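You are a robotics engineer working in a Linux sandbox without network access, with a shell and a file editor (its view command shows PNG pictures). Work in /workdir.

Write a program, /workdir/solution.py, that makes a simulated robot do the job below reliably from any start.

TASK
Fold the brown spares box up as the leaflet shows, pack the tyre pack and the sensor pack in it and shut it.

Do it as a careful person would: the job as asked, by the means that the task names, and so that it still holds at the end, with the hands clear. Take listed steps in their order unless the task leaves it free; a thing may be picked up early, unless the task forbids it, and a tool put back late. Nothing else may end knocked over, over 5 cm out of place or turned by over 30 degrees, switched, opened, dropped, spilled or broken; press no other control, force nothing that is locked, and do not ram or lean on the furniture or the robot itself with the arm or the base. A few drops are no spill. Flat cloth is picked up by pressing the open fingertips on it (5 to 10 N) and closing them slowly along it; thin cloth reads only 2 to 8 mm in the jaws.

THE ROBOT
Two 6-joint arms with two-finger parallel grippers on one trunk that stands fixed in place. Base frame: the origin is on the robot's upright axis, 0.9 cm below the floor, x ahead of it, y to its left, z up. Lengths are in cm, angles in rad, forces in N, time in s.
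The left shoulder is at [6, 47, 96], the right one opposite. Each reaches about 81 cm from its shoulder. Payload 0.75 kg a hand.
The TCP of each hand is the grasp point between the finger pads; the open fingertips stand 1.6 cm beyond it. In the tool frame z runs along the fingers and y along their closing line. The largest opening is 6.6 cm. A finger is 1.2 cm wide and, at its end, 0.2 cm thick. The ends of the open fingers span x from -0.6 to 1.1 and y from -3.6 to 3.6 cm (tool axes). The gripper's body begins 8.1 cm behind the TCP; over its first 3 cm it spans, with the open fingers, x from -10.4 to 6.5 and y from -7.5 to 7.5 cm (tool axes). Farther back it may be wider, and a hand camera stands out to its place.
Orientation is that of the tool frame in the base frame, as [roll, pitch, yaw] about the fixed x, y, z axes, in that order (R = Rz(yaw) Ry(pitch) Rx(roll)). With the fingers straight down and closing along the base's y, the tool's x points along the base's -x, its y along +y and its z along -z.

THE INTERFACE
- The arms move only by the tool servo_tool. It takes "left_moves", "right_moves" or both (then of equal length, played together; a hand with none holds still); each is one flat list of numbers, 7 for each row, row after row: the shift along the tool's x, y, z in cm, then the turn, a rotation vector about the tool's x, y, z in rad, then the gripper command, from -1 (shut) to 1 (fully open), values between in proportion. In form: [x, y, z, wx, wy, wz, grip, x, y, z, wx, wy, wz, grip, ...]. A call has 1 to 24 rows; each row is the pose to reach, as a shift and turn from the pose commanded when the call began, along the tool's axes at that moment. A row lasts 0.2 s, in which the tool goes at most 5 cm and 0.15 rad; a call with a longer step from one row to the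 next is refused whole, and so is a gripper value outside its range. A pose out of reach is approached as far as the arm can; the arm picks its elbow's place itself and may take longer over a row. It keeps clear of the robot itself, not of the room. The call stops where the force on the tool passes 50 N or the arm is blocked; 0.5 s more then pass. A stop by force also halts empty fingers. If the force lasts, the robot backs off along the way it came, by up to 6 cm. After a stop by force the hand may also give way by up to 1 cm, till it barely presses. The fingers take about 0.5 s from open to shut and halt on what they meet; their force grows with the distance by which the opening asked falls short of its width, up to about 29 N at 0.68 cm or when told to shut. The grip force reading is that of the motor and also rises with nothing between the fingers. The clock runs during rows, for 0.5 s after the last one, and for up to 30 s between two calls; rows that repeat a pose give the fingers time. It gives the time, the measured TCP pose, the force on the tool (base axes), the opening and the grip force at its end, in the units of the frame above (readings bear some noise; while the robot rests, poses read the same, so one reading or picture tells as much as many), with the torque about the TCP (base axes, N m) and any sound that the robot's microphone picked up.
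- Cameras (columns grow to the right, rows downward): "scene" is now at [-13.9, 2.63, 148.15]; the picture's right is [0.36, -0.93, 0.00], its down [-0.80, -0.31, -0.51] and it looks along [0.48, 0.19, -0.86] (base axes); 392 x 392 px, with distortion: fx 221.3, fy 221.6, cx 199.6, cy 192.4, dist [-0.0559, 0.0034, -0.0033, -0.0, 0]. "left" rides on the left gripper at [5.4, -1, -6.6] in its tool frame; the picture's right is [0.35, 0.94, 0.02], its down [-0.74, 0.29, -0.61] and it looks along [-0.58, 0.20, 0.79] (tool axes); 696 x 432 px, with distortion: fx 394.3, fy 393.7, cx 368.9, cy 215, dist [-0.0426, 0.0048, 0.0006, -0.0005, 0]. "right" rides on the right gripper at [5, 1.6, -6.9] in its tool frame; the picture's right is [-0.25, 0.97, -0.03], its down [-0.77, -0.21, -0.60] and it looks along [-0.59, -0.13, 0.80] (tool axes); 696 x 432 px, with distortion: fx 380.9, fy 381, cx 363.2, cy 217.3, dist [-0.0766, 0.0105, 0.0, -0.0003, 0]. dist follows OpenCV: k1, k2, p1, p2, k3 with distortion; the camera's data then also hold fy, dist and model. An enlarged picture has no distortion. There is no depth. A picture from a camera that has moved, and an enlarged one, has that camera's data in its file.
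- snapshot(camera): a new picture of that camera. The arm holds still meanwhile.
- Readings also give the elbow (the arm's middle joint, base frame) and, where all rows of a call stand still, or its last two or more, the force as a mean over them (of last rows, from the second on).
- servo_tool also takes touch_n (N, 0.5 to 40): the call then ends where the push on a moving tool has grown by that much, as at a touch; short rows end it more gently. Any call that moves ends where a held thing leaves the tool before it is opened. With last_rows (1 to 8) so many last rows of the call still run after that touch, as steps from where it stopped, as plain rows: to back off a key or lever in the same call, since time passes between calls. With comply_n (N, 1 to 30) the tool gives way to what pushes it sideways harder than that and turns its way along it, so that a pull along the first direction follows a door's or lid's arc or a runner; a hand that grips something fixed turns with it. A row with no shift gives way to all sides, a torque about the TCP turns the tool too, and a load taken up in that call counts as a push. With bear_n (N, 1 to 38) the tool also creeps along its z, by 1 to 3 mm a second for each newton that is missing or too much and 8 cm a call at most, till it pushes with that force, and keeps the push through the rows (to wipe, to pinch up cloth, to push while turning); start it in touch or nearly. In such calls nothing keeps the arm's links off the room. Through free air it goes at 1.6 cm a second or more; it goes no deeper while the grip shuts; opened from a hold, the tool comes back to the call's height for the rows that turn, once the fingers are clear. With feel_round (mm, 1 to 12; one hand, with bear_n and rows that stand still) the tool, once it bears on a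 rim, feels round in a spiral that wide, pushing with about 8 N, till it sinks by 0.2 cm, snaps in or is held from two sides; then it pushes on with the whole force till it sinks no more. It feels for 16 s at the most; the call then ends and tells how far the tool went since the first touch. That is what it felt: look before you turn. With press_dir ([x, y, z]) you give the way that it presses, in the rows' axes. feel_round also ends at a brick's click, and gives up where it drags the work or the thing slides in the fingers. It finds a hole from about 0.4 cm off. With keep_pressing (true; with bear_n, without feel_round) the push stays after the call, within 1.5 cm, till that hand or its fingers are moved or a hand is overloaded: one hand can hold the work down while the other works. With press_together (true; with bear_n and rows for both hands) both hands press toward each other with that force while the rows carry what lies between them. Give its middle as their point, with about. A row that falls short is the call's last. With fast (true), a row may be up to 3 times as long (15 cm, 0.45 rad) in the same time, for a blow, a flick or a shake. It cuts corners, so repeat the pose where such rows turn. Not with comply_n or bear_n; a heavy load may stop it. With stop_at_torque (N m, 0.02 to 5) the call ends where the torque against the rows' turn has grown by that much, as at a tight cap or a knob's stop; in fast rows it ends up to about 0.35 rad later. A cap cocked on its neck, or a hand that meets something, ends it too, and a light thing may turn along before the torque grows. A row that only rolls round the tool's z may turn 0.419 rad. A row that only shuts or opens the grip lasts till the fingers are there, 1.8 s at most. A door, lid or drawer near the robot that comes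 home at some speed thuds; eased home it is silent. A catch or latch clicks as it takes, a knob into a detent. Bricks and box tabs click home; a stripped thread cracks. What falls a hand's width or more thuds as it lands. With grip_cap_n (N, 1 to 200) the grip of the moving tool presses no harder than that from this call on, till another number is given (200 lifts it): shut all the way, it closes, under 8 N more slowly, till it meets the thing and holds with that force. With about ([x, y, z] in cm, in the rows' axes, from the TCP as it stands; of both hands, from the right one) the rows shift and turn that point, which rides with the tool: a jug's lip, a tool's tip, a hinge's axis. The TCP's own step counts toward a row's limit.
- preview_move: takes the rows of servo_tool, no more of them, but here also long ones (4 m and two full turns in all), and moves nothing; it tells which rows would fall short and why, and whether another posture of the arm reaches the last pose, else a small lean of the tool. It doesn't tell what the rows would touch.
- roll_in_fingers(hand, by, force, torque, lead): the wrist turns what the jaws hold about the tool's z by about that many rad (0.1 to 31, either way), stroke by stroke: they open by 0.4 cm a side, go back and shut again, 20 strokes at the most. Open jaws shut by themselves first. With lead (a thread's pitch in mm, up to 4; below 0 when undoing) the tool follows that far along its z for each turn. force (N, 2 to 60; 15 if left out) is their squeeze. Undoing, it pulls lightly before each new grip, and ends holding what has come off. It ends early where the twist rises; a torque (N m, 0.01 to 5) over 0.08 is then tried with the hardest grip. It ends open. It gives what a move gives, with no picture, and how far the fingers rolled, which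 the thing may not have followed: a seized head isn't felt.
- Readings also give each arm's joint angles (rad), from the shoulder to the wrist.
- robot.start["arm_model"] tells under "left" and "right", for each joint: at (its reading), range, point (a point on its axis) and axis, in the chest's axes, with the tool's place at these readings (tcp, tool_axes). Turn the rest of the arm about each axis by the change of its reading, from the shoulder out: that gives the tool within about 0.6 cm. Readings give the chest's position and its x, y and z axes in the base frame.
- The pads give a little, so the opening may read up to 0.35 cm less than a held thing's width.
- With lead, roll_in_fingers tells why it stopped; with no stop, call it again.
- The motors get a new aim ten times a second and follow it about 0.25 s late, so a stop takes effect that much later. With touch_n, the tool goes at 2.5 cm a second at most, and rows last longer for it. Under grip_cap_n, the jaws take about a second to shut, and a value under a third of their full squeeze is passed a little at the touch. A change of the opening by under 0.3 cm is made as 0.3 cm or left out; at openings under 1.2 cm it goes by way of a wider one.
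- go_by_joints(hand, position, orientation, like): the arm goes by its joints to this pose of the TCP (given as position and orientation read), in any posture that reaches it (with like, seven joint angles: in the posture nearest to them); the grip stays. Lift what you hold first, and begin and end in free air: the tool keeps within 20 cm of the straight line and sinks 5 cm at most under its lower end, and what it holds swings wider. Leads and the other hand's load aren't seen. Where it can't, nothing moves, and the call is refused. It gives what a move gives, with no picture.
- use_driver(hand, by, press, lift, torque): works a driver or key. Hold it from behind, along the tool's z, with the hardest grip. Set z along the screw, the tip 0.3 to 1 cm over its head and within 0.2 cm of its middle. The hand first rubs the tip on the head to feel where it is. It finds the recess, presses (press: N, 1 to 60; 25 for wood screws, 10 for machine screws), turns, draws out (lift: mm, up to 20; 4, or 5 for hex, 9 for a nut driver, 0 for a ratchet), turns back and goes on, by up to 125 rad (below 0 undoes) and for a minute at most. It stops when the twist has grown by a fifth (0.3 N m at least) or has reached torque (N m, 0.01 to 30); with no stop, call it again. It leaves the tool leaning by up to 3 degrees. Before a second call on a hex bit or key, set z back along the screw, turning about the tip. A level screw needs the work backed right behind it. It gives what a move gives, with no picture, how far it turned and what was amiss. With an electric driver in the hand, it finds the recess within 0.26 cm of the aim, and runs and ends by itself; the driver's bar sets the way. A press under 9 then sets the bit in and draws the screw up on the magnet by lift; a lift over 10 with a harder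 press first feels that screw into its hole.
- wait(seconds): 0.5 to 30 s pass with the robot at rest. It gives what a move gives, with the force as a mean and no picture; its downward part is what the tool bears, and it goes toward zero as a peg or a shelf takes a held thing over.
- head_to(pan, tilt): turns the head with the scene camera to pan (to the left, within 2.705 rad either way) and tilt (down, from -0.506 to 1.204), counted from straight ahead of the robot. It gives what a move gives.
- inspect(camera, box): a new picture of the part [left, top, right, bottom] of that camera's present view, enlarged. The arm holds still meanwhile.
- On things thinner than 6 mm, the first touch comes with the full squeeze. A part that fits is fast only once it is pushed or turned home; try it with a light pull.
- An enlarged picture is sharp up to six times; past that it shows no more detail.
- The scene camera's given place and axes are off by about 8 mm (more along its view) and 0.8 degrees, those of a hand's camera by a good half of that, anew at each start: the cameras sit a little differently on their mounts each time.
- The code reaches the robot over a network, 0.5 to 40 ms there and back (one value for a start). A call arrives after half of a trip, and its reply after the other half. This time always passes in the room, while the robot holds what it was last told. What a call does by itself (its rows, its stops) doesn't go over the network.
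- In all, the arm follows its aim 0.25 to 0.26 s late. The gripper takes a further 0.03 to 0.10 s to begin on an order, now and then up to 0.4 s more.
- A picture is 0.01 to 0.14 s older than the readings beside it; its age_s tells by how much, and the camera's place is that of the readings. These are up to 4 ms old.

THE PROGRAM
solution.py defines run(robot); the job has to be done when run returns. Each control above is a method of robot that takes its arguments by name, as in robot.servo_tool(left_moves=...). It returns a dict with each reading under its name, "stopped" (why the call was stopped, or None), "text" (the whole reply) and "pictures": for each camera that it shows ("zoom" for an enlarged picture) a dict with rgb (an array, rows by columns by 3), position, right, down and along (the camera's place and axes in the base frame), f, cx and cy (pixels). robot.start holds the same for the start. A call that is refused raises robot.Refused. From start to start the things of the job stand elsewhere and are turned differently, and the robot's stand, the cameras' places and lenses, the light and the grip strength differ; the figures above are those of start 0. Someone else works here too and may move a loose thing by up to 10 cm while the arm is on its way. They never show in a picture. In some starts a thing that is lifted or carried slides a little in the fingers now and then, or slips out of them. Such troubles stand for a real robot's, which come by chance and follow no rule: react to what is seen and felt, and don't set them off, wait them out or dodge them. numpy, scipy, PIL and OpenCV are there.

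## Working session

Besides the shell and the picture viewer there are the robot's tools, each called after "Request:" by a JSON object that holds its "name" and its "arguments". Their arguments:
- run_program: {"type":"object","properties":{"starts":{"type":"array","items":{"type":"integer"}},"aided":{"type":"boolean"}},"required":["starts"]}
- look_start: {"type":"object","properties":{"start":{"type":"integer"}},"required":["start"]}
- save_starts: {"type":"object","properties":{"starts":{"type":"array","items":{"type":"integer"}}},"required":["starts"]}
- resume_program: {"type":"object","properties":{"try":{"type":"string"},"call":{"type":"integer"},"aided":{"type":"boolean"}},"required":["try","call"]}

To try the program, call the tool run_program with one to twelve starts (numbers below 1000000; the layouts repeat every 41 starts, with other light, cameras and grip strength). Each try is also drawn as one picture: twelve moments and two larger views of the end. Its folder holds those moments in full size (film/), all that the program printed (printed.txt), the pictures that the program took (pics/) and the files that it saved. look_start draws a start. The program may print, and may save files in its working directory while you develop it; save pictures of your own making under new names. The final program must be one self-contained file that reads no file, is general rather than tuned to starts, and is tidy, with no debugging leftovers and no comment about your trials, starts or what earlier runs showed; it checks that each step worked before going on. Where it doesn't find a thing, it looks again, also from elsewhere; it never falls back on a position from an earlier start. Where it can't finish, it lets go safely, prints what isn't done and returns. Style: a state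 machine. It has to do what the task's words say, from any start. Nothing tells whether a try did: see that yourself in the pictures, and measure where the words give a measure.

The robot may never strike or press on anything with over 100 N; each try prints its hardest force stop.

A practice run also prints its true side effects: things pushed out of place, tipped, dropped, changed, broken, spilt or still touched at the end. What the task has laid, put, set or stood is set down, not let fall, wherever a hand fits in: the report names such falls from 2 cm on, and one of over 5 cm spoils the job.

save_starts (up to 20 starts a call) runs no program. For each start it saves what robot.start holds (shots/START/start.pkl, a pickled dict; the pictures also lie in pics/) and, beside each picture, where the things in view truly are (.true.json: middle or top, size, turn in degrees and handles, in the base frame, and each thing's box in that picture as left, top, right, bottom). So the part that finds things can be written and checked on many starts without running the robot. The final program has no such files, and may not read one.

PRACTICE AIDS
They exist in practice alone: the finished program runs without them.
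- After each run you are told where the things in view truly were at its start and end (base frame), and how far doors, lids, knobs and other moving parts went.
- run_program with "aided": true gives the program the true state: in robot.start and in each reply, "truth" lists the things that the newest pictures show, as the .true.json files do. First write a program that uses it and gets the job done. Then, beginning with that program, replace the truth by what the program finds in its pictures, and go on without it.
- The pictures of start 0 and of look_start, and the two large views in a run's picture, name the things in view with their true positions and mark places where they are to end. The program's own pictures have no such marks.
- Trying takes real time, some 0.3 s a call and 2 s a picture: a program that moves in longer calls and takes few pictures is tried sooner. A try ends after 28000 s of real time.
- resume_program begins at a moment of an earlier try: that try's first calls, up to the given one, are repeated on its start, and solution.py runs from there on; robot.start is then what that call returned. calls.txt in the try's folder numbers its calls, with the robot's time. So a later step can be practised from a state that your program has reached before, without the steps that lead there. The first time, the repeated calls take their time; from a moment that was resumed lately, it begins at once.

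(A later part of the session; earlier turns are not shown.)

```bash
cd /workdir; cat src/h_scripts.py
```

```text
# ---------------------------------------------------------------- the hand work, in the box frame

HOVER = 10.0
UNMOVED = Check('check_box_unmoved')


def finger(point, R, opening, toward, push=(0, 0, 0)):
    """The key pose that has the finger on the `toward` side of the jaws at this point."""
    return Key(vec(*point) - np.sign(R[:, 1] @ toward) * R[:, 1] * opening / 2, R, opening, vec(*push))


def frontward(angle):
    return vec(0, -cosd(angle), sind(angle))


def backward(angle):
    return vec(0, cosd(angle), sind(angle))


def come_down(hand, key):
    """To a key pose from above, the last bit slowly; its push begins once the hand is there."""
    return [Fly(hand, key.raised_to(HOVER)),
            move(hand, key.raised_to(key.p[2] + 1.3), stride=2, still_rows=0),
            move(hand, key.opened(key.opening), key, stride=0.6)]


def go_up(hand, key):
    return [move(hand, key.opened(key.opening), key.raised_to(HOVER), stride=2)]


def hold_key(hand, across, along, tilt, force, heading=80, opening=0.0, bank=0):
    """Fingertips that press the card onto the table."""
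    R = attitude(-heading * SIDE[hand], tilt, bank)
    return Key(vec(across, along, CARD + tip_drop(R)), R, opening, -force * EZ)


def braced(hand, keys, hold, **manner):
    """A move whose level push the other hand meets, so that the card under it doesn't slide."""
    keys = list(keys)
    return Move({hand: keys, OTHER[hand]: [hold.pushing(*-0.6 * key.push[:2], hold.push[2])
                                           for key in keys]}, **manner)


def sprung_back(angle):
    """About where a fresh crease comes to rest after it was folded this far."""
    return 0.58 * (angle - 15)


def lid_scripts(angles, repeats=0, top=70, dwell=4, first_lift=28):
    """Raises the lid by the flap's edge, where the long lever lets a finger's friction suffice.

    With the lid raised, the jaws can get round every other panel. A slip tends to leave the flap
    a little raised, so a repeat leans the finger under it.
    """
    edge = LID_LENGTH * backward(angles['lid']) + FLAP_WIDTH * backward(angles['lid'] + angles['flap'])
    length, now, force = norm(edge), bearing(edge[1:]), (7, 4)[repeats % 2]

    def at(point, lean, push=(0, 0, 0), opening=FULL_OPENING):
        return finger(vec(0, LID_HINGE, 0) + point, attitude(0, 0, -lean), opening, EY, push)

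    def beyond(gap, height, lean=9, push=(0, 0, 0)):
        return at((0, length + gap, height), lean, push)

    def on_edge(angle):
        lean = min(9 + 3 * angle, 20) if repeats else 9 - 0.8 * angle
        return at((length - 0.015 * angle - edge[2] * sind(max(lean, 0))) * backward(angle) + 0.05 * EZ,
                  lean, -force * backward(angle))

    def under_edge(angle):
        below = min(1.4, length * sind(angle) - 0.3)
        return at(length * backward(angle) - below * vec(0, 0.36, 1), 20, (0, -1.5, 0.5),
                  np.interp(angle, (15, 40), (FULL_OPENING, 2.5)))

    if now < 4.5:
        now, down = sprung_back(first_lift), (0, 0, -7)
        start = beyond(0.6, HOVER)
        approach = [move('left', beyond(0.6, 1), stride=2, still_rows=0),
                    move('left', beyond(0.5, 0.05), beyond(0.5, 0.05, push=down), stride=0.3)]
        lift = [*(beyond(0, 0.05, push=(0, -part * force, -6)) for part in (0.4, 0.8, 1.2, 1.2)),
                *map(on_edge, np.linspace(0, first_lift, 15)), beyond(1, 10, 0), beyond(1, 3, 20)]
    else:
        start, approach, lift = beyond(1.5, HOVER + 3, 20), [], [beyond(1.5, HOVER, 20)]
    for tilt in (30, 40):
        hold = hold_key('right', 0, 11.3, tilt, 20, 90)
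        yield [*come_down('right', hold), Fly('left', start), UNMOVED, *approach,
               braced('left', lift, hold, stride=1),
               move('left', beyond(1, max(length * sind(now) - 2, 0.4), 20),
                    *map(under_edge, np.linspace(now - 2, top, 12)), dwell=dwell),
               move('left', *map(under_edge, np.linspace(top, sprung_back(top), 4)),
                    beyond(2, HOVER, 20), beyond(2, HOVER + 7), stride=2),
               *go_up('right', hold)]


def on_lid(wall, lid, reach, inside=0.0):
    """A point `reach` along the lid and `inside` off its middle, for the back wall's and lid's angles."""
    return (vec(0, HALF_BASE, CARD / 2) + WALL_HEIGHT * backward(wall)
            + reach * backward(wall + lid) + inside * backward(wall + lid + 90))


def jaws_on(hand, point, angle, opening=0.0, back=0.0, skew=0):
    """Jaws round a panel that rises by the angle toward the hand's end of the blank, clear of the table."""
    p = point + back * vec(0, SIDE[hand] * cosd(angle), sind(angle))
    p[2] = max(p[2], 0.6 + 0.42 * opening)
    slope = max(angle, 47 + 1.7 * opening - 4.8 * p[2])
    return Key(p, attitude(0, skew, SIDE[hand] * (slope - 90)), opening)


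def go_round(hand, point, angle, depth, skew=0):
    """Brings the open jaws over a raised panel's edge, to a point that lies `depth` within it."""
    outside = jaws_on(hand, point, angle, 4.5, depth + 2, skew)
    above = outside.raised_to(max(outside.p[2] + 2, HOVER))
    return [Fly(hand, above), move(hand, above, above, outside, jaws_on(hand, point, angle, 4.5, 0, skew))]


def on_lid_end(pitch, skew, opening=0.0, back=0.0):
    return jaws_on('left', on_lid(0, pitch, LID_LENGTH - 2), pitch, opening, back, skew)


def take_lid(lid, pitch, skew):
    return [*go_round('left', on_lid(0, lid, LID_LENGTH - 2), lid, FLAP_WIDTH + 2, skew),
            move('left', on_lid_end(pitch, skew, 1.3), on_lid_end(pitch, skew), still_rows=3)]


def leave_lid(pitch, skew):
    return [move('left', *[on_lid_end(pitch, skew, 4)] * 3, on_lid_end(pitch, skew, 4, FLAP_WIDTH + 5))]


def tipping_script(hold, lid, pivot, axis, top, pitch=27, skew=0, force=0):
    """Breaks the crease of a panel that the right hand holds flat: the left turns the rest, by the lid."""
    def tipped(angle):
        return on_lid_end(pitch, skew).placed(Frame.hinged(pivot + CARD / 2 * EZ, axis, angle))

    eased = sprung_back(top) + 8
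    return [*come_down('right', hold), UNMOVED, *take_lid(lid, pitch, skew),
            move('left', *(tipped(part * top).pushing(0, 0, -part * force) for part in np.linspace(0, 1, 12)),
                 dwell=4),
            move('left', *map(tipped, np.linspace(top, eased, 4))), *go_up('right', hold),
            move('left', *map(tipped, np.linspace(eased, 0, 6)), still_rows=0), *leave_lid(pitch, skew)]


def side_lift_scripts(side, angles):
    s = ACROSS[side]
    for skew, heading, tilt in itertools.product((0, 18 * s), (90, 75, 105), (30, 42)):
        hold = hold_key('right', 11.4 * s, -4, tilt, 18, heading, bank=10 * s)
        yield tipping_script(hold, angles['lid'], HALF_BASE * s * EX, s * EY, 63, skew=skew, force=5)


def front_lift_scripts(angles):
    for pitch in (27, 20):
        yield tipping_script(hold_key('right', 0, -11.7, 35, 18, 90), angles['lid'], -HALF_BASE * EY, EX,
                             45, pitch)


def press_lid(hand, hold, lid):
    """The steps that press the raised lid flat, and those that let it up again."""
    arc = [replace(hold.opened(hold.opening), p=Frame.hinged(LID_HINGE * EY, EX, angle)(hold.p))
           for angle in np.linspace(lid + 20, 0, 5)]
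    return ([Fly(hand, arc[0].raised_to(HOVER)), UNMOVED, move(hand, *arc, hold)],
            [move(hand, *arc[::-1], arc[0].raised_to(HOVER))])


def crease_moves(hand, hold, s, hinge, along, twist, tilt, width, now, top, dwell):
    """Folds a raised panel over a crease that runs along v, with the pad of the outer finger."""
    h = SIDE[hand]
    R = attitude(-h * (90 - s * twist), tilt, -s * h * (5 + twist / 4))

    def at(out, up, inward=0.0, lift=0.0):
        return finger((s * (hinge + out), along, up + tip_drop(R)), R, FULL_OPENING, s * EX,
                      (-s * inward, 0, lift))

    def on_face(angle, push):
        out, up = vec(cosd(angle), sind(angle)) * (width if angle < 90 else width - 1.35)
        up = max(0.25 + up - 0.15 * cosd(angle) - 1.35 * (angle < 90), 0.15)
        return at(out + 0.15 * sind(angle), up, push * sind(max(angle, 90)), push * cosd(max(angle, 60)))

    def beside(angle):
        return at(width * cosd(angle) + 2.2, max(width * sind(angle) - 1.35, 0.4))

    rest = sprung_back(top)
    return [Fly(hand, beside(now).raised_to(HOVER + 3)),
            move(hand, beside(now).raised_to(HOVER), beside(now)),
            braced(hand, (on_face(angle, np.interp(angle, (20, 40, 125, 135), (6, 3.5, 3.5, 6.5)))
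                          for angle in (now, *np.linspace(now, top, 20))), hold, dwell=dwell),
            move(hand, *(on_face(angle, 2) for angle in np.linspace(top, rest, 5)),
                 beside(rest), beside(rest).raised_to(HOVER))]


def side_scripts(side, angles, top=152, dwell=12):
    s = ACROSS[side]
    for twist, tilt, hand in itertools.product((0, 12, 24), (33, 42), ('right', 'left')):
        hold = hold_key(OTHER[hand], -4 * s, -1.5 * SIDE[hand], 32, 21, 90)
        yield [*come_down(OTHER[hand], hold), UNMOVED,
               *crease_moves(hand, hold, s, HALF_BASE, 2.5 * SIDE[hand], twist, tilt, SIDE_HEIGHT,
                             angles[f'{side} side'], top, dwell),
               *go_up(OTHER[hand], hold)]


def wing_lift_scripts(side, angles, top=65):
    """For a wing that has stayed flat: the left jaws take it by its faces and turn it up."""
    s, lid = ACROSS[side], angles['lid']

    def on_wing(pitch):
        return on_lid(0, pitch, LID_LENGTH - 4) + s * (HALF_LID + 2.4) * EX

    def turned(pitch, angle, opening=0.0, back=0.0):
        return jaws_on('left', on_wing(pitch), pitch, opening, back).placed(
            Frame.hinged(on_lid(0, pitch, 0) + s * HALF_LID * EX, -s * backward(pitch), angle))

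    for pitch in (36, 44, 30):
        yield held_by_front([
            *go_round('left', on_wing(lid), lid, 3),
            move('left', turned(pitch, 0, 4.5), turned(pitch, 0, 1.3), turned(pitch, 0), still_rows=3),
            move('left', *(turned(pitch, angle) for angle in np.linspace(0, top, 12)), dwell=4),
            move('left', *[turned(pitch, top / 2, 3)] * 3, turned(pitch, top / 2, 3, 12))])


def wing_scripts(side, angles, top=158, dwell=8):
    s = ACROSS[side]
    for twist, (tilt, hold_tilt) in itertools.product((0, 12, 24), ((32, 31), (24, 40))):
        hold = hold_key('right', -4 * s, 17, hold_tilt, 22)
        down, up = press_lid('right', hold, angles['lid'])
        yield [*down, *crease_moves('left', hold, s, HALF_LID, 22, twist, tilt, WING_WIDTH,
                                    angles[f'{side} wing'], top, dwell), *up]


def led_by_flap(angles, way, dwell, way_back, pull=7):
    """The left jaws clamp the flap by its faces and lead it through angles of back wall, lid and flap.

    They pull along the lid, so that the back wall rises rather than the lid's softer crease folds.
    """
    def on_flap(wall, lid, flap):
        return on_lid(wall, lid, LID_LENGTH) + 1.2 * backward(wall + lid + flap), wall + lid + flap

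    def clamping(station, opening=0.0, back=0.0):
        return jaws_on('left', *on_flap(*station), opening, back)

    def leading(*stations):
        return [clamping(station).pushing(*pull * backward(station[:2].sum()))
                for a, b in zip(stations, stations[1:]) for station in np.linspace(a, b, 7)[1:]]

    now, rest = [angles[name] for name in ('back wall', 'lid', 'flap')], way_back[-1]
    return [*go_round('left', *on_flap(*now), FLAP_WIDTH - 1),
            move('left', clamping(now, 2.5), clamping(now, 1.3), clamping(now), still_rows=3),
            move('left', *leading(now, *way), dwell=dwell),
            move('left', *leading(way[-1], *way_back), clamping(rest), clamping(rest),
                 *[clamping(rest, 3.5)] * 3, clamping(rest, 3.5, 6))]


def back_lift_scripts(angles, dwell=12):
    hold, flap = hold_key('right', 0, 1, 0, 20, 0, bank=15), angles['flap']
    for top in (72, 65):
        yield [*come_down('right', hold), UNMOVED,
               *led_by_flap(angles, [(top, 22, flap)], dwell, [(sprung_back(top), 26, flap)]),
               *go_up('right', hold)]


def flap_scripts(angles, top=114, dwell=0.5):
    rest = sprung_back(top)
    yield held_by_front(led_by_flap(angles, [(18, 8, angles['flap'] + 40), (18, 8, top)], dwell,
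                                    [(20, 12, rest + 20), (22, 20, rest)]))


def ear_scripts(side, end, angles, top=150, dwell=8):
    """A finger swings an ear in, round the standing side's end.

    It leans so that its tip always leads: a push higher up would tip the side and jam the ear.
    """
    s, e, side_angle = ACROSS[side], ALONG[end], angles[f'{side} side']
    hand = 'left' if end == 'back' else 'right'
    inward = vec(-s * sind(side_angle), 0, cosd(side_angle))
    hinge = vec(s * (HALF_BASE + cosd(side_angle)), e * EAR_HINGE, 0.2 + sind(side_angle))
    start = min(angles[f'{side} {end} ear'], 75) - 12
    for twist, (tilt, hold_tilt, hold_along) in itertools.product((0, 12, 24), ((35, 34, 2.7), (41, 41, 1))):
        def at(angle, gap, opening, force=0.0):
            behind = sind(angle) * e * EY - cosd(angle) * inward
            lead = np.interp(angle, (50, 100, 125, 150), (8 + twist / 4, 0, -12, -27))
            return finger(hinge + 5 * (cosd(angle) * e * EY + sind(angle) * inward) + gap * behind,
                          attitude(-e * (90 - s * twist), tilt, -s * e * lead), opening, s * EX,
                          -force * behind)

        hold, first = hold_key(OTHER[hand], 0, -hold_along * e, hold_tilt, 15), at(start, 0.8, 5)
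        moves = [Fly(hand, first.raised_to(HOVER)), UNMOVED,
                 move(hand, first.raised_to(8), first.raised_to(7), first, still_rows=0),
                 move(hand, *(at(angle, 0.4, np.interp(angle, (60, 90, 105, 125), (5, 2.5, 2.5, 0)), 1.2)
                              for angle in np.linspace(start, top, 16)), dwell=dwell),
                 move(hand, *(at(angle, 0.8, 0) for angle in np.linspace(top - 10, 60, 6)),
                      at(60, 1, 0).raised_to(HOVER))]
        if end == 'back' and angles['front wall'] > 60:
            yield held_by_front(moves)
        else:
            yield [*come_down(OTHER[hand], hold), *moves, *go_up(OTHER[hand], hold)]


def on_front(wall, top_crease, inner_crease, reach, gap=0.0):
    """A point on the inner wall, `gap` off its outer face, for these angles of the front's creases."""
    inner = wall + top_crease + inner_crease
    return (vec(0, -HALF_BASE, CARD / 2) + WALL_HEIGHT * frontward(wall)
            + WALL_TOP * frontward(wall + top_crease) + reach * frontward(inner)
            + gap * frontward(inner - 90))


def on_front_wall(wall, reach, gap=0.0):
    return vec(0, -HALF_BASE, CARD / 2) + reach * frontward(wall) + gap * frontward(wall - 90)


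def front_finger(point, push=(0, 0, 0), lean=8, opening=FULL_OPENING):
    """Jaws that close along v, with the finger nearer the front at this point."""
< truncated lines 308-327 >
...ning)

    def second(wall, fold, opening=0.0, short=0.25):
        return Key(on_top(wall, fold, short)[0], attitude(0, 0, 90 - wall - fold), opening)

    def bending(clamp, *stations):
        return [clamp(wall, fold).pushing(*np.interp(fold - wall, (20, 80), (0, -9)) * frontward(wall + 30))
                for a, b in zip(stations, stations[1:]) for wall, fold in np.linspace(a, b, 7)[1:]]

    now, rest = angles['wall top'] + angles['inner wall'], (32, 66)
    seating = [second(0, 90, opening).pushing(0, 0, -2) for opening in (0, 1.3, 1.3, 1.3, 1.3, 0)]
    for tilt in (25, 35):
        hold = hold_key('left', 0, 11.5, tilt, 20, 90, 5)
        yield [*come_down('left', hold), UNMOVED,
               *go_round('right', *on_top(angles['front wall'], now), INNER_WALL + 1),
               move('right', *(first(42, now, opening) for opening in (3, 1.3, 0)), still_rows=3),
               braced('right', bending(first, (42, now), (45, 40), (2, 88)), hold),
               braced('right', seating, hold, still_rows=4),
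               braced('right', bending(second, (0, 90), (10, top)), hold, dwell=4),
               braced('right', bending(second, (10, top), (wall_top, 60), rest), hold),
               move('right', *[second(*rest, 3)] * 3, second(*rest, 3, 9)),
               *go_up('left', hold)]


def roll_scripts(angles, worn=False):
    """Stands the front wall up with one finger and rolls the inner wall over with the other.

    A fresh crease needs all the leverage; a worn one would let so low a fingertip under the wall's edge.
    """
    def wedge(point, lean, push=(0, 0, 0)):
        return front_finger(point, push, lean, 0)

    def raising(angle, lean, opening, reach):
        return front_finger(on_front_wall(angle, reach, 0.25), 4 * frontward(angle + 90), lean, opening)

    def rolling(angle, along, push, reach=2.8):
        top_crease = min(0.9 * angle, 88)
        return spanning((0, along, 2.7), on_front(87, top_crease, angle - top_crease, reach, 0.2),
                        (0, *push))

    def closing(front, back, push=(0, 0, 0)):
        return spanning(vec(0, *front) + rise * EZ, vec(0, *back) + rise * EZ, (1 - rise) * vec(*push))

    rise = 0.9 * worn
    keys = [rolling(75, -9.1, (3, -0.5)), rolling(103, -9.1, (2, -2)), rolling(50, -9.05, (4, 0)),
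            rolling(75, -9.1, (3, -0.5)), rolling(90, -9.1, (3, -1.5)),
            rolling(105, -9.1, (2, -2), 3), rolling(120, -9.2, (1.5, -2.5), 3.2),
            closing((-9.2, 2.5 - 0.7 * rise), (-5.2 - 0.3 * rise, 2.7 - 0.7 * rise), (0, 1, -3)),
            closing((-9.3, 1.6), (-5.9 - 0.5 * rise, 1.3 + 0.3 * rise), (0, 1, -4)),
            closing((-9.2, 1.4), (-6.8 - 0.2 * rise, 1.2), (0, 0, -2)),
            closing((-9.1, 1.3), (-7.6, 1.2)), wedge((0, -8.3, 1.2 + rise), -3)]
    moves = [
        Fly('right', wedge((0, -20, HOVER), 42)), UNMOVED,
        move('right', wedge((0, -19, 8), 42), wedge((0, -17, 2), 42)),
        move('right', wedge((0, -16, 0.9), 42), wedge((0, -13.8, 0.8), 42, (0, 1, 1))),
        move('right', *(wedge(on_front_wall(angle, 5.05 - 0.03 * angle), 39.5 + 0.22 * angle,
                              3 * frontward(angle + 90)) for angle in range(16, 67, 10))),
        move('right', *(raising(66, 54, opening, 3) for opening in range(1, 6))),
        move('right', raising(76, 54, 5, 2.8), raising(85, 52, 5, 2.6)),
        *(move('right', key) for key in keys)]
    for tilt in (40, 44):
        hold = hold_key('left', 0, 2.3, tilt, 22)
        yield [*come_down('left', hold), *moves, *locking(1.3 + rise), *go_up('left', hold)]


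def astride_front(height, opening, tilt=0):
    return Key(vec(0, -8.3, height), attitude(0, tilt), opening)


def locking(height):
    """Pinches the rolled wall and lets go while pushing down, which seats the tabs in their slots.

    The push at letting go is too light to throw the fingertips onto the base.
    """
    steps = [Check('note_wall_worn')]
    for grip, height in ((FULL_GRIP, height), (14, max(height, 1.8)), (FULL_GRIP, height)):
        pinch, loose = astride_front(height, 0), astride_front(height + 0.2, 1.8)
        hard, light = pinch.pushing(0, 0, -20), pinch.pushing(0, 0, -12.5 * (height - 0.4))
        step = partial(move, 'right', grip=grip, unless_clicked=True)
        steps += [step(pinch, still_rows=5),
                  step(*[hard] * 4, light, light, replace(light, opening=1.3), still_rows=3), step(loose)]
    return [*steps, move('right', loose, astride_front(2.8, 3), astride_front(7, 3),
                         front_finger((0, -15, HOVER), opening=3), stride=2)]


def lock_scripts(angles, repeats=1):
    """For tabs that haven't clicked: presses on the rolled wall's top, and by turns pinches it at a tab."""
    if repeats % 2 == 0:
        for heading in (90, -90, 50):
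            on_top = Key(vec(0, -8.05, WALL_HEIGHT + CARD), attitude(heading, 0), 0, -24 * EZ)
            fly, *down = come_down('right', on_top)
            yield [fly, UNMOVED, *down, move('right', on_top, still_rows=3), *go_up('right', on_top)]
    else:
        for slot in SLOTS:
            yield placed([Fly('right', astride_front(HOVER, 5)), UNMOVED,
                          move('right', astride_front(HOVER, 5), astride_front(1.5, 5)),
                          move('right', *(astride_front(0.6, opening) for opening in range(5, -1, -1)),
                               stride=0.4, still_rows=3, dwell=5),
                          move('right', *[astride_front(0.6, 2.2)] * 2, astride_front(1.3, 2.2)),
                          *locking(1.3)], Frame(slot[0] * EX, BASE.R))


def take_front(height, tilt=0):
    return [Fly('right', astride_front(HOVER, 3.5, tilt)), UNMOVED,
            move('right', astride_front(HOVER, 3.5, tilt), astride_front(height, 3.5, tilt)),
            move('right', astride_front(height, 0, tilt), still_rows=3), Check('check_wall_held')]


def leave_front(key):
    return [move('right', key, *[key.opened(3)] * 3, key.opened(3).raised_to(HOVER), stride=2)]


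def held_by_front(moves):
    hold = astride_front(2, 0)
    return [*take_front(2), move('right', hold.pushing(0, 3, -10)), *moves, *leave_front(hold)]


def from_behind(point, tilt, opening=0.0):
    return Key(vec(*point), attitude(-90, tilt), opening)


def back_wall_scripts(angles, dwell=25):
    """Reaches under the lid, slides down it and stands the back wall upright, to crease it."""
    way_in = [from_behind((0, 36, 20), 45), from_behind((0, 33, 11), 70), from_behind((0, 24, 8.3), 85)]
    yield held_by_front([
        Fly('left', way_in[0]), move('left', *way_in, stride=2, swing=7),
        move('left', from_behind((0, 18, 8), 85), from_behind((0, 12.5, 4.4), 68),
             from_behind((0, 8.7, 4.4), 65), dwell=dwell),
        move('left', from_behind((0, 12.5, 4.6), 68), *way_in[::-1], stride=2, swing=7)])


def shut_scripts(angles):
    """One hand brings the lid over; the other, astride the flap's crease, tucks the flap in."""
    def pushing_lid(wall, lid, reach, tilt):
        return from_behind(on_lid(wall, lid, reach, -0.35), tilt)

    def on_top(lid):
        return on_lid(90, lid, 12.8, -0.15)

    def tucking(lid, flap, push=(0, 0, 0), above=0.0):
        on_flap = (on_lid(90, lid, LID_LENGTH) + 2.7 * backward(90 + lid + flap)
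                   + 0.15 * backward(lid + flap))
        return spanning(on_flap + above * EZ, on_top(lid) + above * EZ, push)

    def from_front(along, height, tilt, opening, heading=90):
        return Key(vec(0, along, height), attitude(heading, tilt), opening)

    back_stop = from_behind((0, 9, 4.3), 65, 6)
    home = spanning((0, -10.2, 5.7), on_top(89.5), (0, 0, -3))
    yield [
        Fly('right', from_front(-14, HOVER, 45, 0)), Fly('left', from_behind((0, 30, 18), 45)), UNMOVED,
        move('right', from_front(-11, 4.3, 65, 6), from_front(-9, 4.3, 65, 6), stride=2.5, swing=7),
        move('left', from_behind((0, 26, 10), 70), from_behind((0, 17, 8.3), 76), stride=2, swing=7),
        move('left', pushing_lid(50, 25, 4.5, 76), pushing_lid(70, 35, 4, 74), pushing_lid(90, 48, 4, 68),
             pushing_lid(90, 56, 4, 64), pushing_lid(90, 62, 6, 62), stride=1),
        move('right', from_front(-13, 5, 60, 5.6), from_front(-14, 16, 25, 5.6, 60),
             tucking(60, 55, above=3.5), stride=2.5, swing=7),
        move('right', tucking(60, 55), tucking(65, 55), tucking(69, 55, (0, 0, -1))),
        move('left', from_behind((0, 4, 11), 65), from_behind((0, 12, 10), 65, 5),
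             from_behind((0, 11, 4.3), 65, 6), back_stop),
        Move({'right': [tucking(69, 70, (0, 1, -1)), tucking(69, 85, (0, 1, -1)),
                        tucking(69, 104, (0, 2.5, -1))], 'left': [back_stop.pushing(0, -2, 0)]}),
        *(move('right', tucking(lid, 103, (0, 2.5, -1))) for lid in (73, 76, 78.5)),
        move('right', spanning((0, -9.3, 6.6), on_top(79.5), (0, 0, -2)),
             spanning((0, -10, 6.3), on_top(85), (0, 0, -3)), home, dwell=5),
        move('left', from_behind((0, 13, 5), 65, 6), from_behind((0, 16, HOVER), 55, 6)),
        *go_up('right', home)]


# ---------------------------------------------------------------- moving things, in the base frame

PACK_GRIP = 6
PACK_SEATS = {'tyre pack': Frame.level(-2.5, 0, CARD, 90), 'sensor pack': Frame.level(3.3, 0, CARD, 90)}
OVER_CARD, OVER_WALLS = 0.7, 6.8
TOWS = list(itertools.product(('right', 'left'), SLOTS))
TRAILING_LENGTH = 40.0
TOWING_MISS = 15.0
STRUT_LIMIT = 0.014


def reach_to(hand, points):
    return norm((points - shoulder(hand))[..., :2])


def way_between(start, end, count):
    change = start.change_to(end)
    return [start.nudged(part * change) for part in np.linspace(0, 1, count)]


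def dragging_script(hand, press, places):
    keys = [press.placed(place) for place in places]
    travel = keys[-1].p - keys[0].p
    push = press.push + 0.6 * norm(press.push) * travel / max(norm(travel), 2)
    return [*placed(come_down(hand, press), places[0]), UNMOVED,
            *(move(hand, key.pushing(*push), stride=0.5, swing=2, on_surface=True) for key in keys),
            *placed(go_up(hand, press), places[-1])]


def base_slide_scripts(box, goal, force=10):
    """The open fingertips of one hand press on the base and take the blank along."""
    along = 0 if any(box.angles[f'{side} back ear'] > 20 for side in ACROSS) else 6
    for hand, heading, tilt in itertools.product(('right', 'left'), (80, 100, 55), (15, 30, 42)):
        yield dragging_script(hand, hold_key(hand, 0, along, tilt, force, heading, FULL_OPENING),
                              way_between(box.place, goal, 6))


def towing_miss(start, goal, tow):
    """By how many degrees a blank that trails after a hand in a slot would miss the goal's turn.

    The way must not lead steeply away from the shoulder: the arm would act as a strut and jam on the table.
    """
    hand, slot = tow
    ends, travel = np.array([start(slot), goal(slot)]), goal(slot) - start(slot)
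    reaches = reach_to(hand, ends)
    strutting = (ends - shoulder(hand)) @ travel > STRUT_LIMIT * norm(travel) * reaches ** 2
    slant = np.radians(bearing(travel) - bearing(start(slot) - start(BLANK_MIDDLE)))
    if strutting.any() or reaches.max() > 69 or ends[:, 0].min() < 25 or abs(slant) > 1.2:
        return 180
    swing = slant - 2 * np.arctan(np.tan(slant / 2) * np.exp(-norm(travel) / TRAILING_LENGTH))
    return abs(start.yaw + np.degrees(swing) - goal.yaw)


def towing_scripts(box, goal, force=4.5):
    """A fingertip's corner catches in a slot and tows the blank, however slippery the finger is."""
    miss = partial(towing_miss, box.place, goal)
    for hand, slot in sorted((tow for tow in TOWS if miss(tow) < TOWING_MISS), key=miss)[:1]:
        travel = box.place.local(goal(slot)) - slot
        run_up = Frame(-0.7 * travel / max(abs(travel[1]), norm(travel) / 2, 0.1), BASE.R)
        places = way_between(box.place @ run_up, goal @ run_up.inverse(), 6)
        for heading, tilt in ((25, 24), (50, 24), (50, 34), (75, 24), (75, 34), (60, 43)):
            R = attitude(-SIDE[hand] * heading, tilt, -6)
            hook = finger(slot - 0.45 * R[:, 0], R, FULL_OPENING, -EZ, -force * EZ)
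            yield dragging_script(hand, hook, places)


def lid_slide_scripts(box, goal):
    """The left jaws take the raised lid by its faces and lead the blank."""
    for pitch, skew in itertools.product((32, 24), (0, 18, -18)):
        hold = on_lid_end(pitch, skew)
        yield [UNMOVED, *placed(take_lid(box.angles['lid'], pitch, skew), box.place),
               move('left', *map(hold.placed, way_between(box.place, goal, 6)), stride=0.8, swing=1.5),
               *placed(leave_lid(pitch, skew), goal)]


def tray_slide_scripts(box, goal):
    for tilt in (0, 15, -15):
        hold = astride_front(3, 0, tilt)
        yield [*placed(take_front(3, tilt), box.place),
               move('right', *map(hold.placed, way_between(box.place, goal, 6)), stride=1, swing=2),
               *placed(leave_front(hold), goal)]


def pack_push_scripts(pack, spot):
    """Two fingertips push a pack along the table."""
    way = Frame(pack.place.p, turn(EZ, bearing(spot - pack.place.p)))
    start, end = way.local(pack.corners())[:, 0].min() - 1.8, way.local(spot)[0] - 3.5
    for aside, hand, tilt, heading in itertools.product(
            (0, 30, -30, 55, -55), ('right', 'left'), (10, 28, 45), (0, 180)):
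        first, last = (Key(vec(reach, 0, 1), attitude(heading + aside, tilt), 3.2) for reach in (start, end))
        yield placed([*come_down(hand, first), move(hand, last, stride=1),
                      *go_up(hand, replace(last, p=last.p - EX))], way)


def carrying_scripts(pack, seat, lift):
    """Takes a pack across its width, carries it this high and sets it down on a seat."""
    holds = [(tilt, 0) for tilt in (22, 10, 0, 32)]
    if lift < OVER_WALLS:
        holds += [(40, 0), (-45, 0), (45, pack.size[0] / 2 - 2)]
    for laid, (tilt, short), taken in itertools.product((0, 180), holds, (0, 180)):
        def over(place, heading, height, opening=0.0):
            return Key(vec(-short * cosd(heading), 0, 0.55 + height), attitude(heading, tilt),
                       opening).placed(place)

        start, end = partial(over, pack.place, taken), partial(over, seat, laid)
        loose, holding = pack.size[1] + 1.1, dict(grip=PACK_GRIP, carrying=True)
        yield [Fly('right', start(HOVER)), move('right', start(4, FULL_OPENING), stride=2),
               Check('check_pack_unmoved'), move('right', start(0, FULL_OPENING), stride=1),
               move('right', start(0), still_rows=7, grip=PACK_GRIP), Check('check_pack_held'),
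               move('right', start(min(lift, 1.5)), stride=1, **holding),
               move('right', *(start(lift).toward(end(lift), part) for part in np.linspace(0, 1, 5)),
                    stride=3, swing=8, **holding),
               move('right', end(0), **holding),
               move('right', *[end(0, loose)] * 3, end(HOVER, loose), stride=2)]
```

```bash
cd /workdir; sed -n 305,330p src/h_scripts.py; cat src/f_rig.py
```

```text
def front_finger(point, push=(0, 0, 0), lean=8, opening=FULL_OPENING):
    """Jaws that close along v, with the finger nearer the front at this point."""
    return finger(point, attitude(0, 0, lean), opening, -EY, push)


def spanning(front, back, push=(0, 0, 0)):
    """Jaws that close along v, with a fingertip at each of two points."""
    span = vec(*back) - front
    return front_finger(front, push, bearing(span[1:]), norm(span))


def front_scripts(angles, wall_top=68, top=106):
    """Clamps the inner wall and the narrow wall top in the jaws, and breaks the two creases below them.

    The first hold stays well short of the wall top's crease. Bent square and pressed on the table,
    the front wall then stops the fingertips just at it, for the second hold.
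    """
    def on_top(wall, fold, short=0.45):
        return on_front_wall(wall, WALL_HEIGHT) + short * frontward(wall + fold), wall + fold

    def first(wall, fold, opening=0.0):
        return jaws_on('right', *on_top(wall, fold), opening)

    def second(wall, fold, opening=0.0, short=0.25):
        return Key(on_top(wall, fold, short)[0], attitude(0, 0, 90 - wall - fold), opening)
# ---------------------------------------------------------------- moving and looking

FULL_OPENING = 6.6
FULL_GRIP = 200
ROWS_PER_CALL = 24


@dataclass(frozen=True)
class Fly:
    """A hand goes through free air to a key pose."""
    hand: str
    key: Key

    @property
    def paths(self):
        return {self.hand: [self.key]}


@dataclass(frozen=True)
class Move:
    """Hands follow key poses together, in rows of at most `stride` cm and `swing` degrees.

    A move `on_surface` stays at the height where the fingertips bear now, which keeps their push true.
    """
    paths: dict
    stride: float = 1.5
    swing: float = 5.2
    still_rows: int = 1
    dwell: float = 0.0
    grip: float = FULL_GRIP
    on_surface: bool = False
    carrying: bool = False
    unless_clicked: bool = False


@dataclass(frozen=True)
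class Check:
    """The job makes sure of something, by its method of this name, before the script goes on."""
    name: str
    paths: dict = field(default_factory=dict)


def move(hand, *keys, **manner):
    return Move({hand: keys}, **manner)


def keys_of(script, hand):
    return [key for step in script for key in step.paths.get(hand, ())]


def placed(script, frame):
    """A script whose key poses are given in a frame, taken to that frame's parent."""
    return [Fly(step.hand, step.key.placed(frame)) if isinstance(step, Fly) else
            replace(step, paths={hand: [key.placed(frame) for key in path]
                                 for hand, path in step.paths.items()}) for step in script]


def parked(hand):
    return Key(vec(31, 50 * SIDE[hand], 98), attitude(0, 0))


class Rig:
    """The robot, with its arms and its cameras corrected as far as they are calibrated."""

    def __init__(self, robot):
        self.robot = robot
        self.arms = {hand: Arm(hand) for hand in SIDE}
        self.room = self.overview = self.readings = None
        self.scene_error = BASE
        self.card_colours = {}
        self.clicks = 0
        self.note(robot.start)

    def note(self, reply):
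        if 'left_position' in reply:
            self.readings = reply
            for hand, arm in self.arms.items():
                arm.read_joints = np.delete(reply[f'{hand}_joint angles'], 2)
        self.clicks += sum(line.count('click') for line in re.findall('heard:.*', reply['text']))

    def call(self, control, **arguments):
        try:
            reply = getattr(self.robot, control)(**arguments)
        except self.robot.Refused as refusal:
            raise Trouble(f'{control} was refused: {refusal}') from None
        self.note(reply)
        return reply

    def tips(self, hand):
        """Where the fingertips are now."""
        tool = self.arms[hand].tool()
        return Key(tool(FINGERTIP), tool.R, max(self.readings[f'{hand}_width'], 0))

    def flight_margin(self, hand, stations):
        """By how much a way in joint angles keeps clear, or at least as clear as its ends."""
        way = np.concatenate([np.linspace(a, b, 9) for a, b in zip(stations, stations[1:])])
        hull = np.array([links(hand, joints)[0](FINGERTIP + np.r_[HAND_HULL, [[0, 0, 0]]])
                         for joints in way + self.arms[hand].zero_errors])
        margins = (self.room.off_leaflet(hull).min(1) - 4,
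                   hull[..., 2].min(1) - self.room.height - 10)
        return min(margin.min() - min(0, margin[0], margin[-1]) + 0.5 for margin in margins)

    def route(self, hand, goal):
        start = self.arms[hand].read_joints
        if self.room is None or self.flight_margin(hand, [start, goal]) > 0:
            return []
        bends = itertools.product((0, 0.15, -0.15), (0, -0.15, -0.3, -0.5), (0, 0.25, 0.5))
        for bend in sorted(bends, key=norm):
            station = np.clip((start + goal) / 2 + (*bend, 0, 0, 0), JOINT_LOW, JOINT_HIGH)
            if self.flight_margin(hand, [start, station, goal]) > 0:
                return [station]
        raise Trouble(f'the {hand} hand has no clear way')

    def hop(self, hand, joints, tool=None, splits=2):
        """Goes straight in joint angles; a way that is refused as a whole is tried in halves."""
        tool = tool or links(hand, joints)[0]
        try:
            reply = self.call('go_by_joints', hand=hand, position=tool.p.tolist(),
                              orientation=Rotation.from_matrix(tool.R).as_euler('xyz').tolist(),
                              like=np.insert(joints, 2, 0).tolist())
        except Trouble:
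            if not splits:
                raise
            self.hop(hand, (self.arms[hand].read_joints + joints) / 2, None, splits - 1)
            return self.hop(hand, joints, tool, splits - 1)
        if reply['stopped']:
            raise Trouble(reply['stopped'])

    def fly(self, hand, key, keys_to_come=()):
        arm = self.arms[hand]
        arm.choose_wrist([key, *keys_to_come])
        goal, arm.key = arm.joints_for(key), None
        for station in self.route(hand, goal):
            self.hop(hand, station)
        arm.aimed_joints = arm.read_joints
        tool = arm.command_for(key)
        self.hop(hand, goal, tool)
        arm.commanded, arm.key = tool, key.opened(self.tips(hand).opening)

    def take_over(self, hand):
        """Goes on from where the hand is, after a stop has dropped its last command."""
        arm = self.arms[hand]
        arm.commanded = links(hand, arm.read_joints)[0]
        if arm.key is None:
            arm.key, arm.aimed_joints = self.tips(hand), arm.read_joints

    def start_afresh(self, hand):
        """Forgets where the hand was meant to be, and gives where it is."""
        self.arms[hand].key = None
        self.take_over(hand)
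        return self.arms[hand].key

    def rows_for(self, step):
        """For each row, each moving hand's tool pose to ask for and its opening."""
        rows = []
        for index in range(max(map(len, step.paths.values()))):
            legs = {hand: (self.arms[hand].key, path[min(index, len(path) - 1)])
                    for hand, path in step.paths.items()}
            count = max(1, *(int(np.ceil(max(
                norm(b.p - a.p) / step.stride, np.degrees(norm(rotvec(a.R.T @ b.R))) / step.swing,
                norm(b.push - a.push) / 6) - 1e-6)) for a, b in legs.values()))
            for part in np.arange(1, count + 1) / count:
                rows.append({})
                for hand, (a, b) in legs.items():
                    key, arm = a.toward(b, part), self.arms[hand]
                    push_change = (b.push - a.push) / count * (norm(b.p - a.p) < 0.01)
                    rows[-1][hand], arm.key = (arm.command_for(key, push_change), key.opening), b
        return rows + rows[-1:] * step.still_rows

    def eased(self, rows):
        """The rows, with more put in wherever one lies too far from the one before."""
        last, result = {hand: self.arms[hand].commanded for hand in rows[0]}, []
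        for row in rows:
            changes = {hand: last[hand].change_to(tool) for hand, (tool, _) in row.items()}
            count = 1 + int(max(max(norm(c[:3]) / 4.5, norm(c[3:]) / 8.4) for c in changes.values()))
            result += [{hand: (last[hand].nudged(changes[hand] * part / count), row[hand][1])
                        for hand in row} for part in range(1, count + 1)]
            last = {hand: tool for hand, (tool, _) in row.items()}
        return result

    def resumed(self, rows):
        """The rows to go on with after a stop, which has also eased a hand that only holds."""
        busy = {hand: (arm.commanded, arm.key.opening) for hand, arm in self.arms.items()
                if hand in rows[0] or not self.is_parked(hand)}
        for hand in busy:
            self.take_over(hand)
        return self.eased([{**busy, **row} for row in rows])

    def follow(self, step):
        if step.on_surface:
            step = replace(step, paths={
                hand: [replace(key, p=vec(*key.p[:2], self.tips(hand).p[2])) for key in path]
                for hand, path in step.paths.items()})
        rows = self.eased(self.rows_for(step))
        while rows:
            batch, moves = rows[:ROWS_PER_CALL], {}
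            for hand in batch[0]:
                arm, numbers = self.arms[hand], []
                for tool, opening in (row[hand] for row in batch):
                    change = arm.commanded.change_to(tool)
                    numbers += [*change[:3], *np.radians(change[3:]),
                                np.clip(2 * opening / FULL_OPENING - 1, -1, 1)]
                moves[f'{hand}_moves'], arm.commanded = list(map(float, numbers)), batch[-1][hand][0]
            stopped = self.call('servo_tool', grip_cap_n=step.grip, **moves)['stopped']
            if stopped and (step.carrying or 'held thing' not in stopped):
                raise Trouble(stopped)
            if stopped:
                at_row = re.search(r'row (\d+)', stopped)
                rows = self.resumed(rows[(int(at_row[1]) if at_row else len(batch)) - 1:])
            else:
                rows = rows[ROWS_PER_CALL:]
        if step.dwell:
            self.call('wait', seconds=float(np.clip(step.dwell, 0.5, 30)))

    def play(self, script, checker=None):
        for step in script:
            if isinstance(step, Check):
                getattr(checker, step.name)()
            elif isinstance(step, Fly):
                self.fly(step.hand, step.key, keys_of(script, step.hand))
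            elif not (step.unless_clicked and self.clicks >= TABS):
                self.follow(step)

    def is_parked(self, hand):
        return norm(self.tips(hand).p - parked(hand).p) < 4

    def back_off(self, hand):
        """Eases the hand's push and its grip, and draws it out the way that its fingers point."""
        now = self.start_afresh(hand)
        gripping = now.opening > 0.15 and self.readings[f'{hand}_grasp_force'] > 2
        loose = now.opened(min(now.opening + 1.5 * gripping, FULL_OPENING))
        for back, up in ((14, 0), (8, 4), (0, 10), (3, 3)):
            out = replace(loose, p=loose.p - back * loose.R[:, 2] + up * EZ)
            if self.room.hand_margin(hand, *stacked([out])) > 0:
                return self.follow(move(hand, loose, loose, loose, out))

    def cover_arms(self, picture):
        for hand, arm in self.arms.items():
            tool, points, _ = links(hand, arm.read_joints + arm.zero_errors)
            scale = picture.focal[0] / norm(tool.p - picture.camera.p)
            picture.cover(tool(FINGERTIP + np.r_[HAND_HULL, [[0, 3.6, 0], [0, -3.6, 0]]]), int(1.5 * scale))
            picture.cover(points[2:4], int(6 * scale))

    def park(self):
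        for hand in SIDE:
            if not self.is_parked(hand):
                self.fly(hand, parked(hand))

    def look_around(self):
        self.overview = Picture(self.call('snapshot', camera='scene')['pictures']['scene'])
        self.overview.camera @= self.scene_error
        return self.overview

    def look_at(self, points, border):
        """An enlarged scene picture of the points, with a border in cm."""
        pixels = self.overview.project(np.concatenate(
            [points + border * way for way in (EX, -EX, EY, -EY)]))
        size = self.overview.rgb.shape[0]
        half = min(np.ptp(pixels, axis=0).max(), size) / 2
        middle = np.clip((pixels.min(0) + pixels.max(0)) / 2, half, size - half)
        part = [int(edge) for edge in (*(middle - half), *(middle + half))]
        picture = Picture(self.call('inspect', camera='scene', box=part)['pictures']['zoom'])
        picture.camera @= self.scene_error
        return picture

    def look_from(self, hand):
        """A picture from a hand's camera with the fingers covered, and the camera's given mount."""
        picture = Picture(self.call('snapshot', camera=hand)['pictures'][hand])
        arm, half = self.arms[hand], self.tips(hand).opening / 2
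        mount = links(hand, arm.read_joints)[0].inverse() @ picture.camera
        picture.camera = (arm.tool() @ mount).nudged(arm.camera_error)
        tip, middle, root = (list(itertools.product(width, (half, outside), [depth]))
                             for width, outside, depth in (((-0.6, 1.1), half + 0.3, 1.6),
                                                           ((-1.6, 2.0), half + 2.4, -3.4),
                                                           ((-2.0, 2.4), 0.6 * half + 4, -5)))
        for side, corners in itertools.product((1, -1), (tip + middle, middle + root)):
            picture.cover(arm.tool()(corners * vec(1, side, 1)), 18)
        return picture, mount
```

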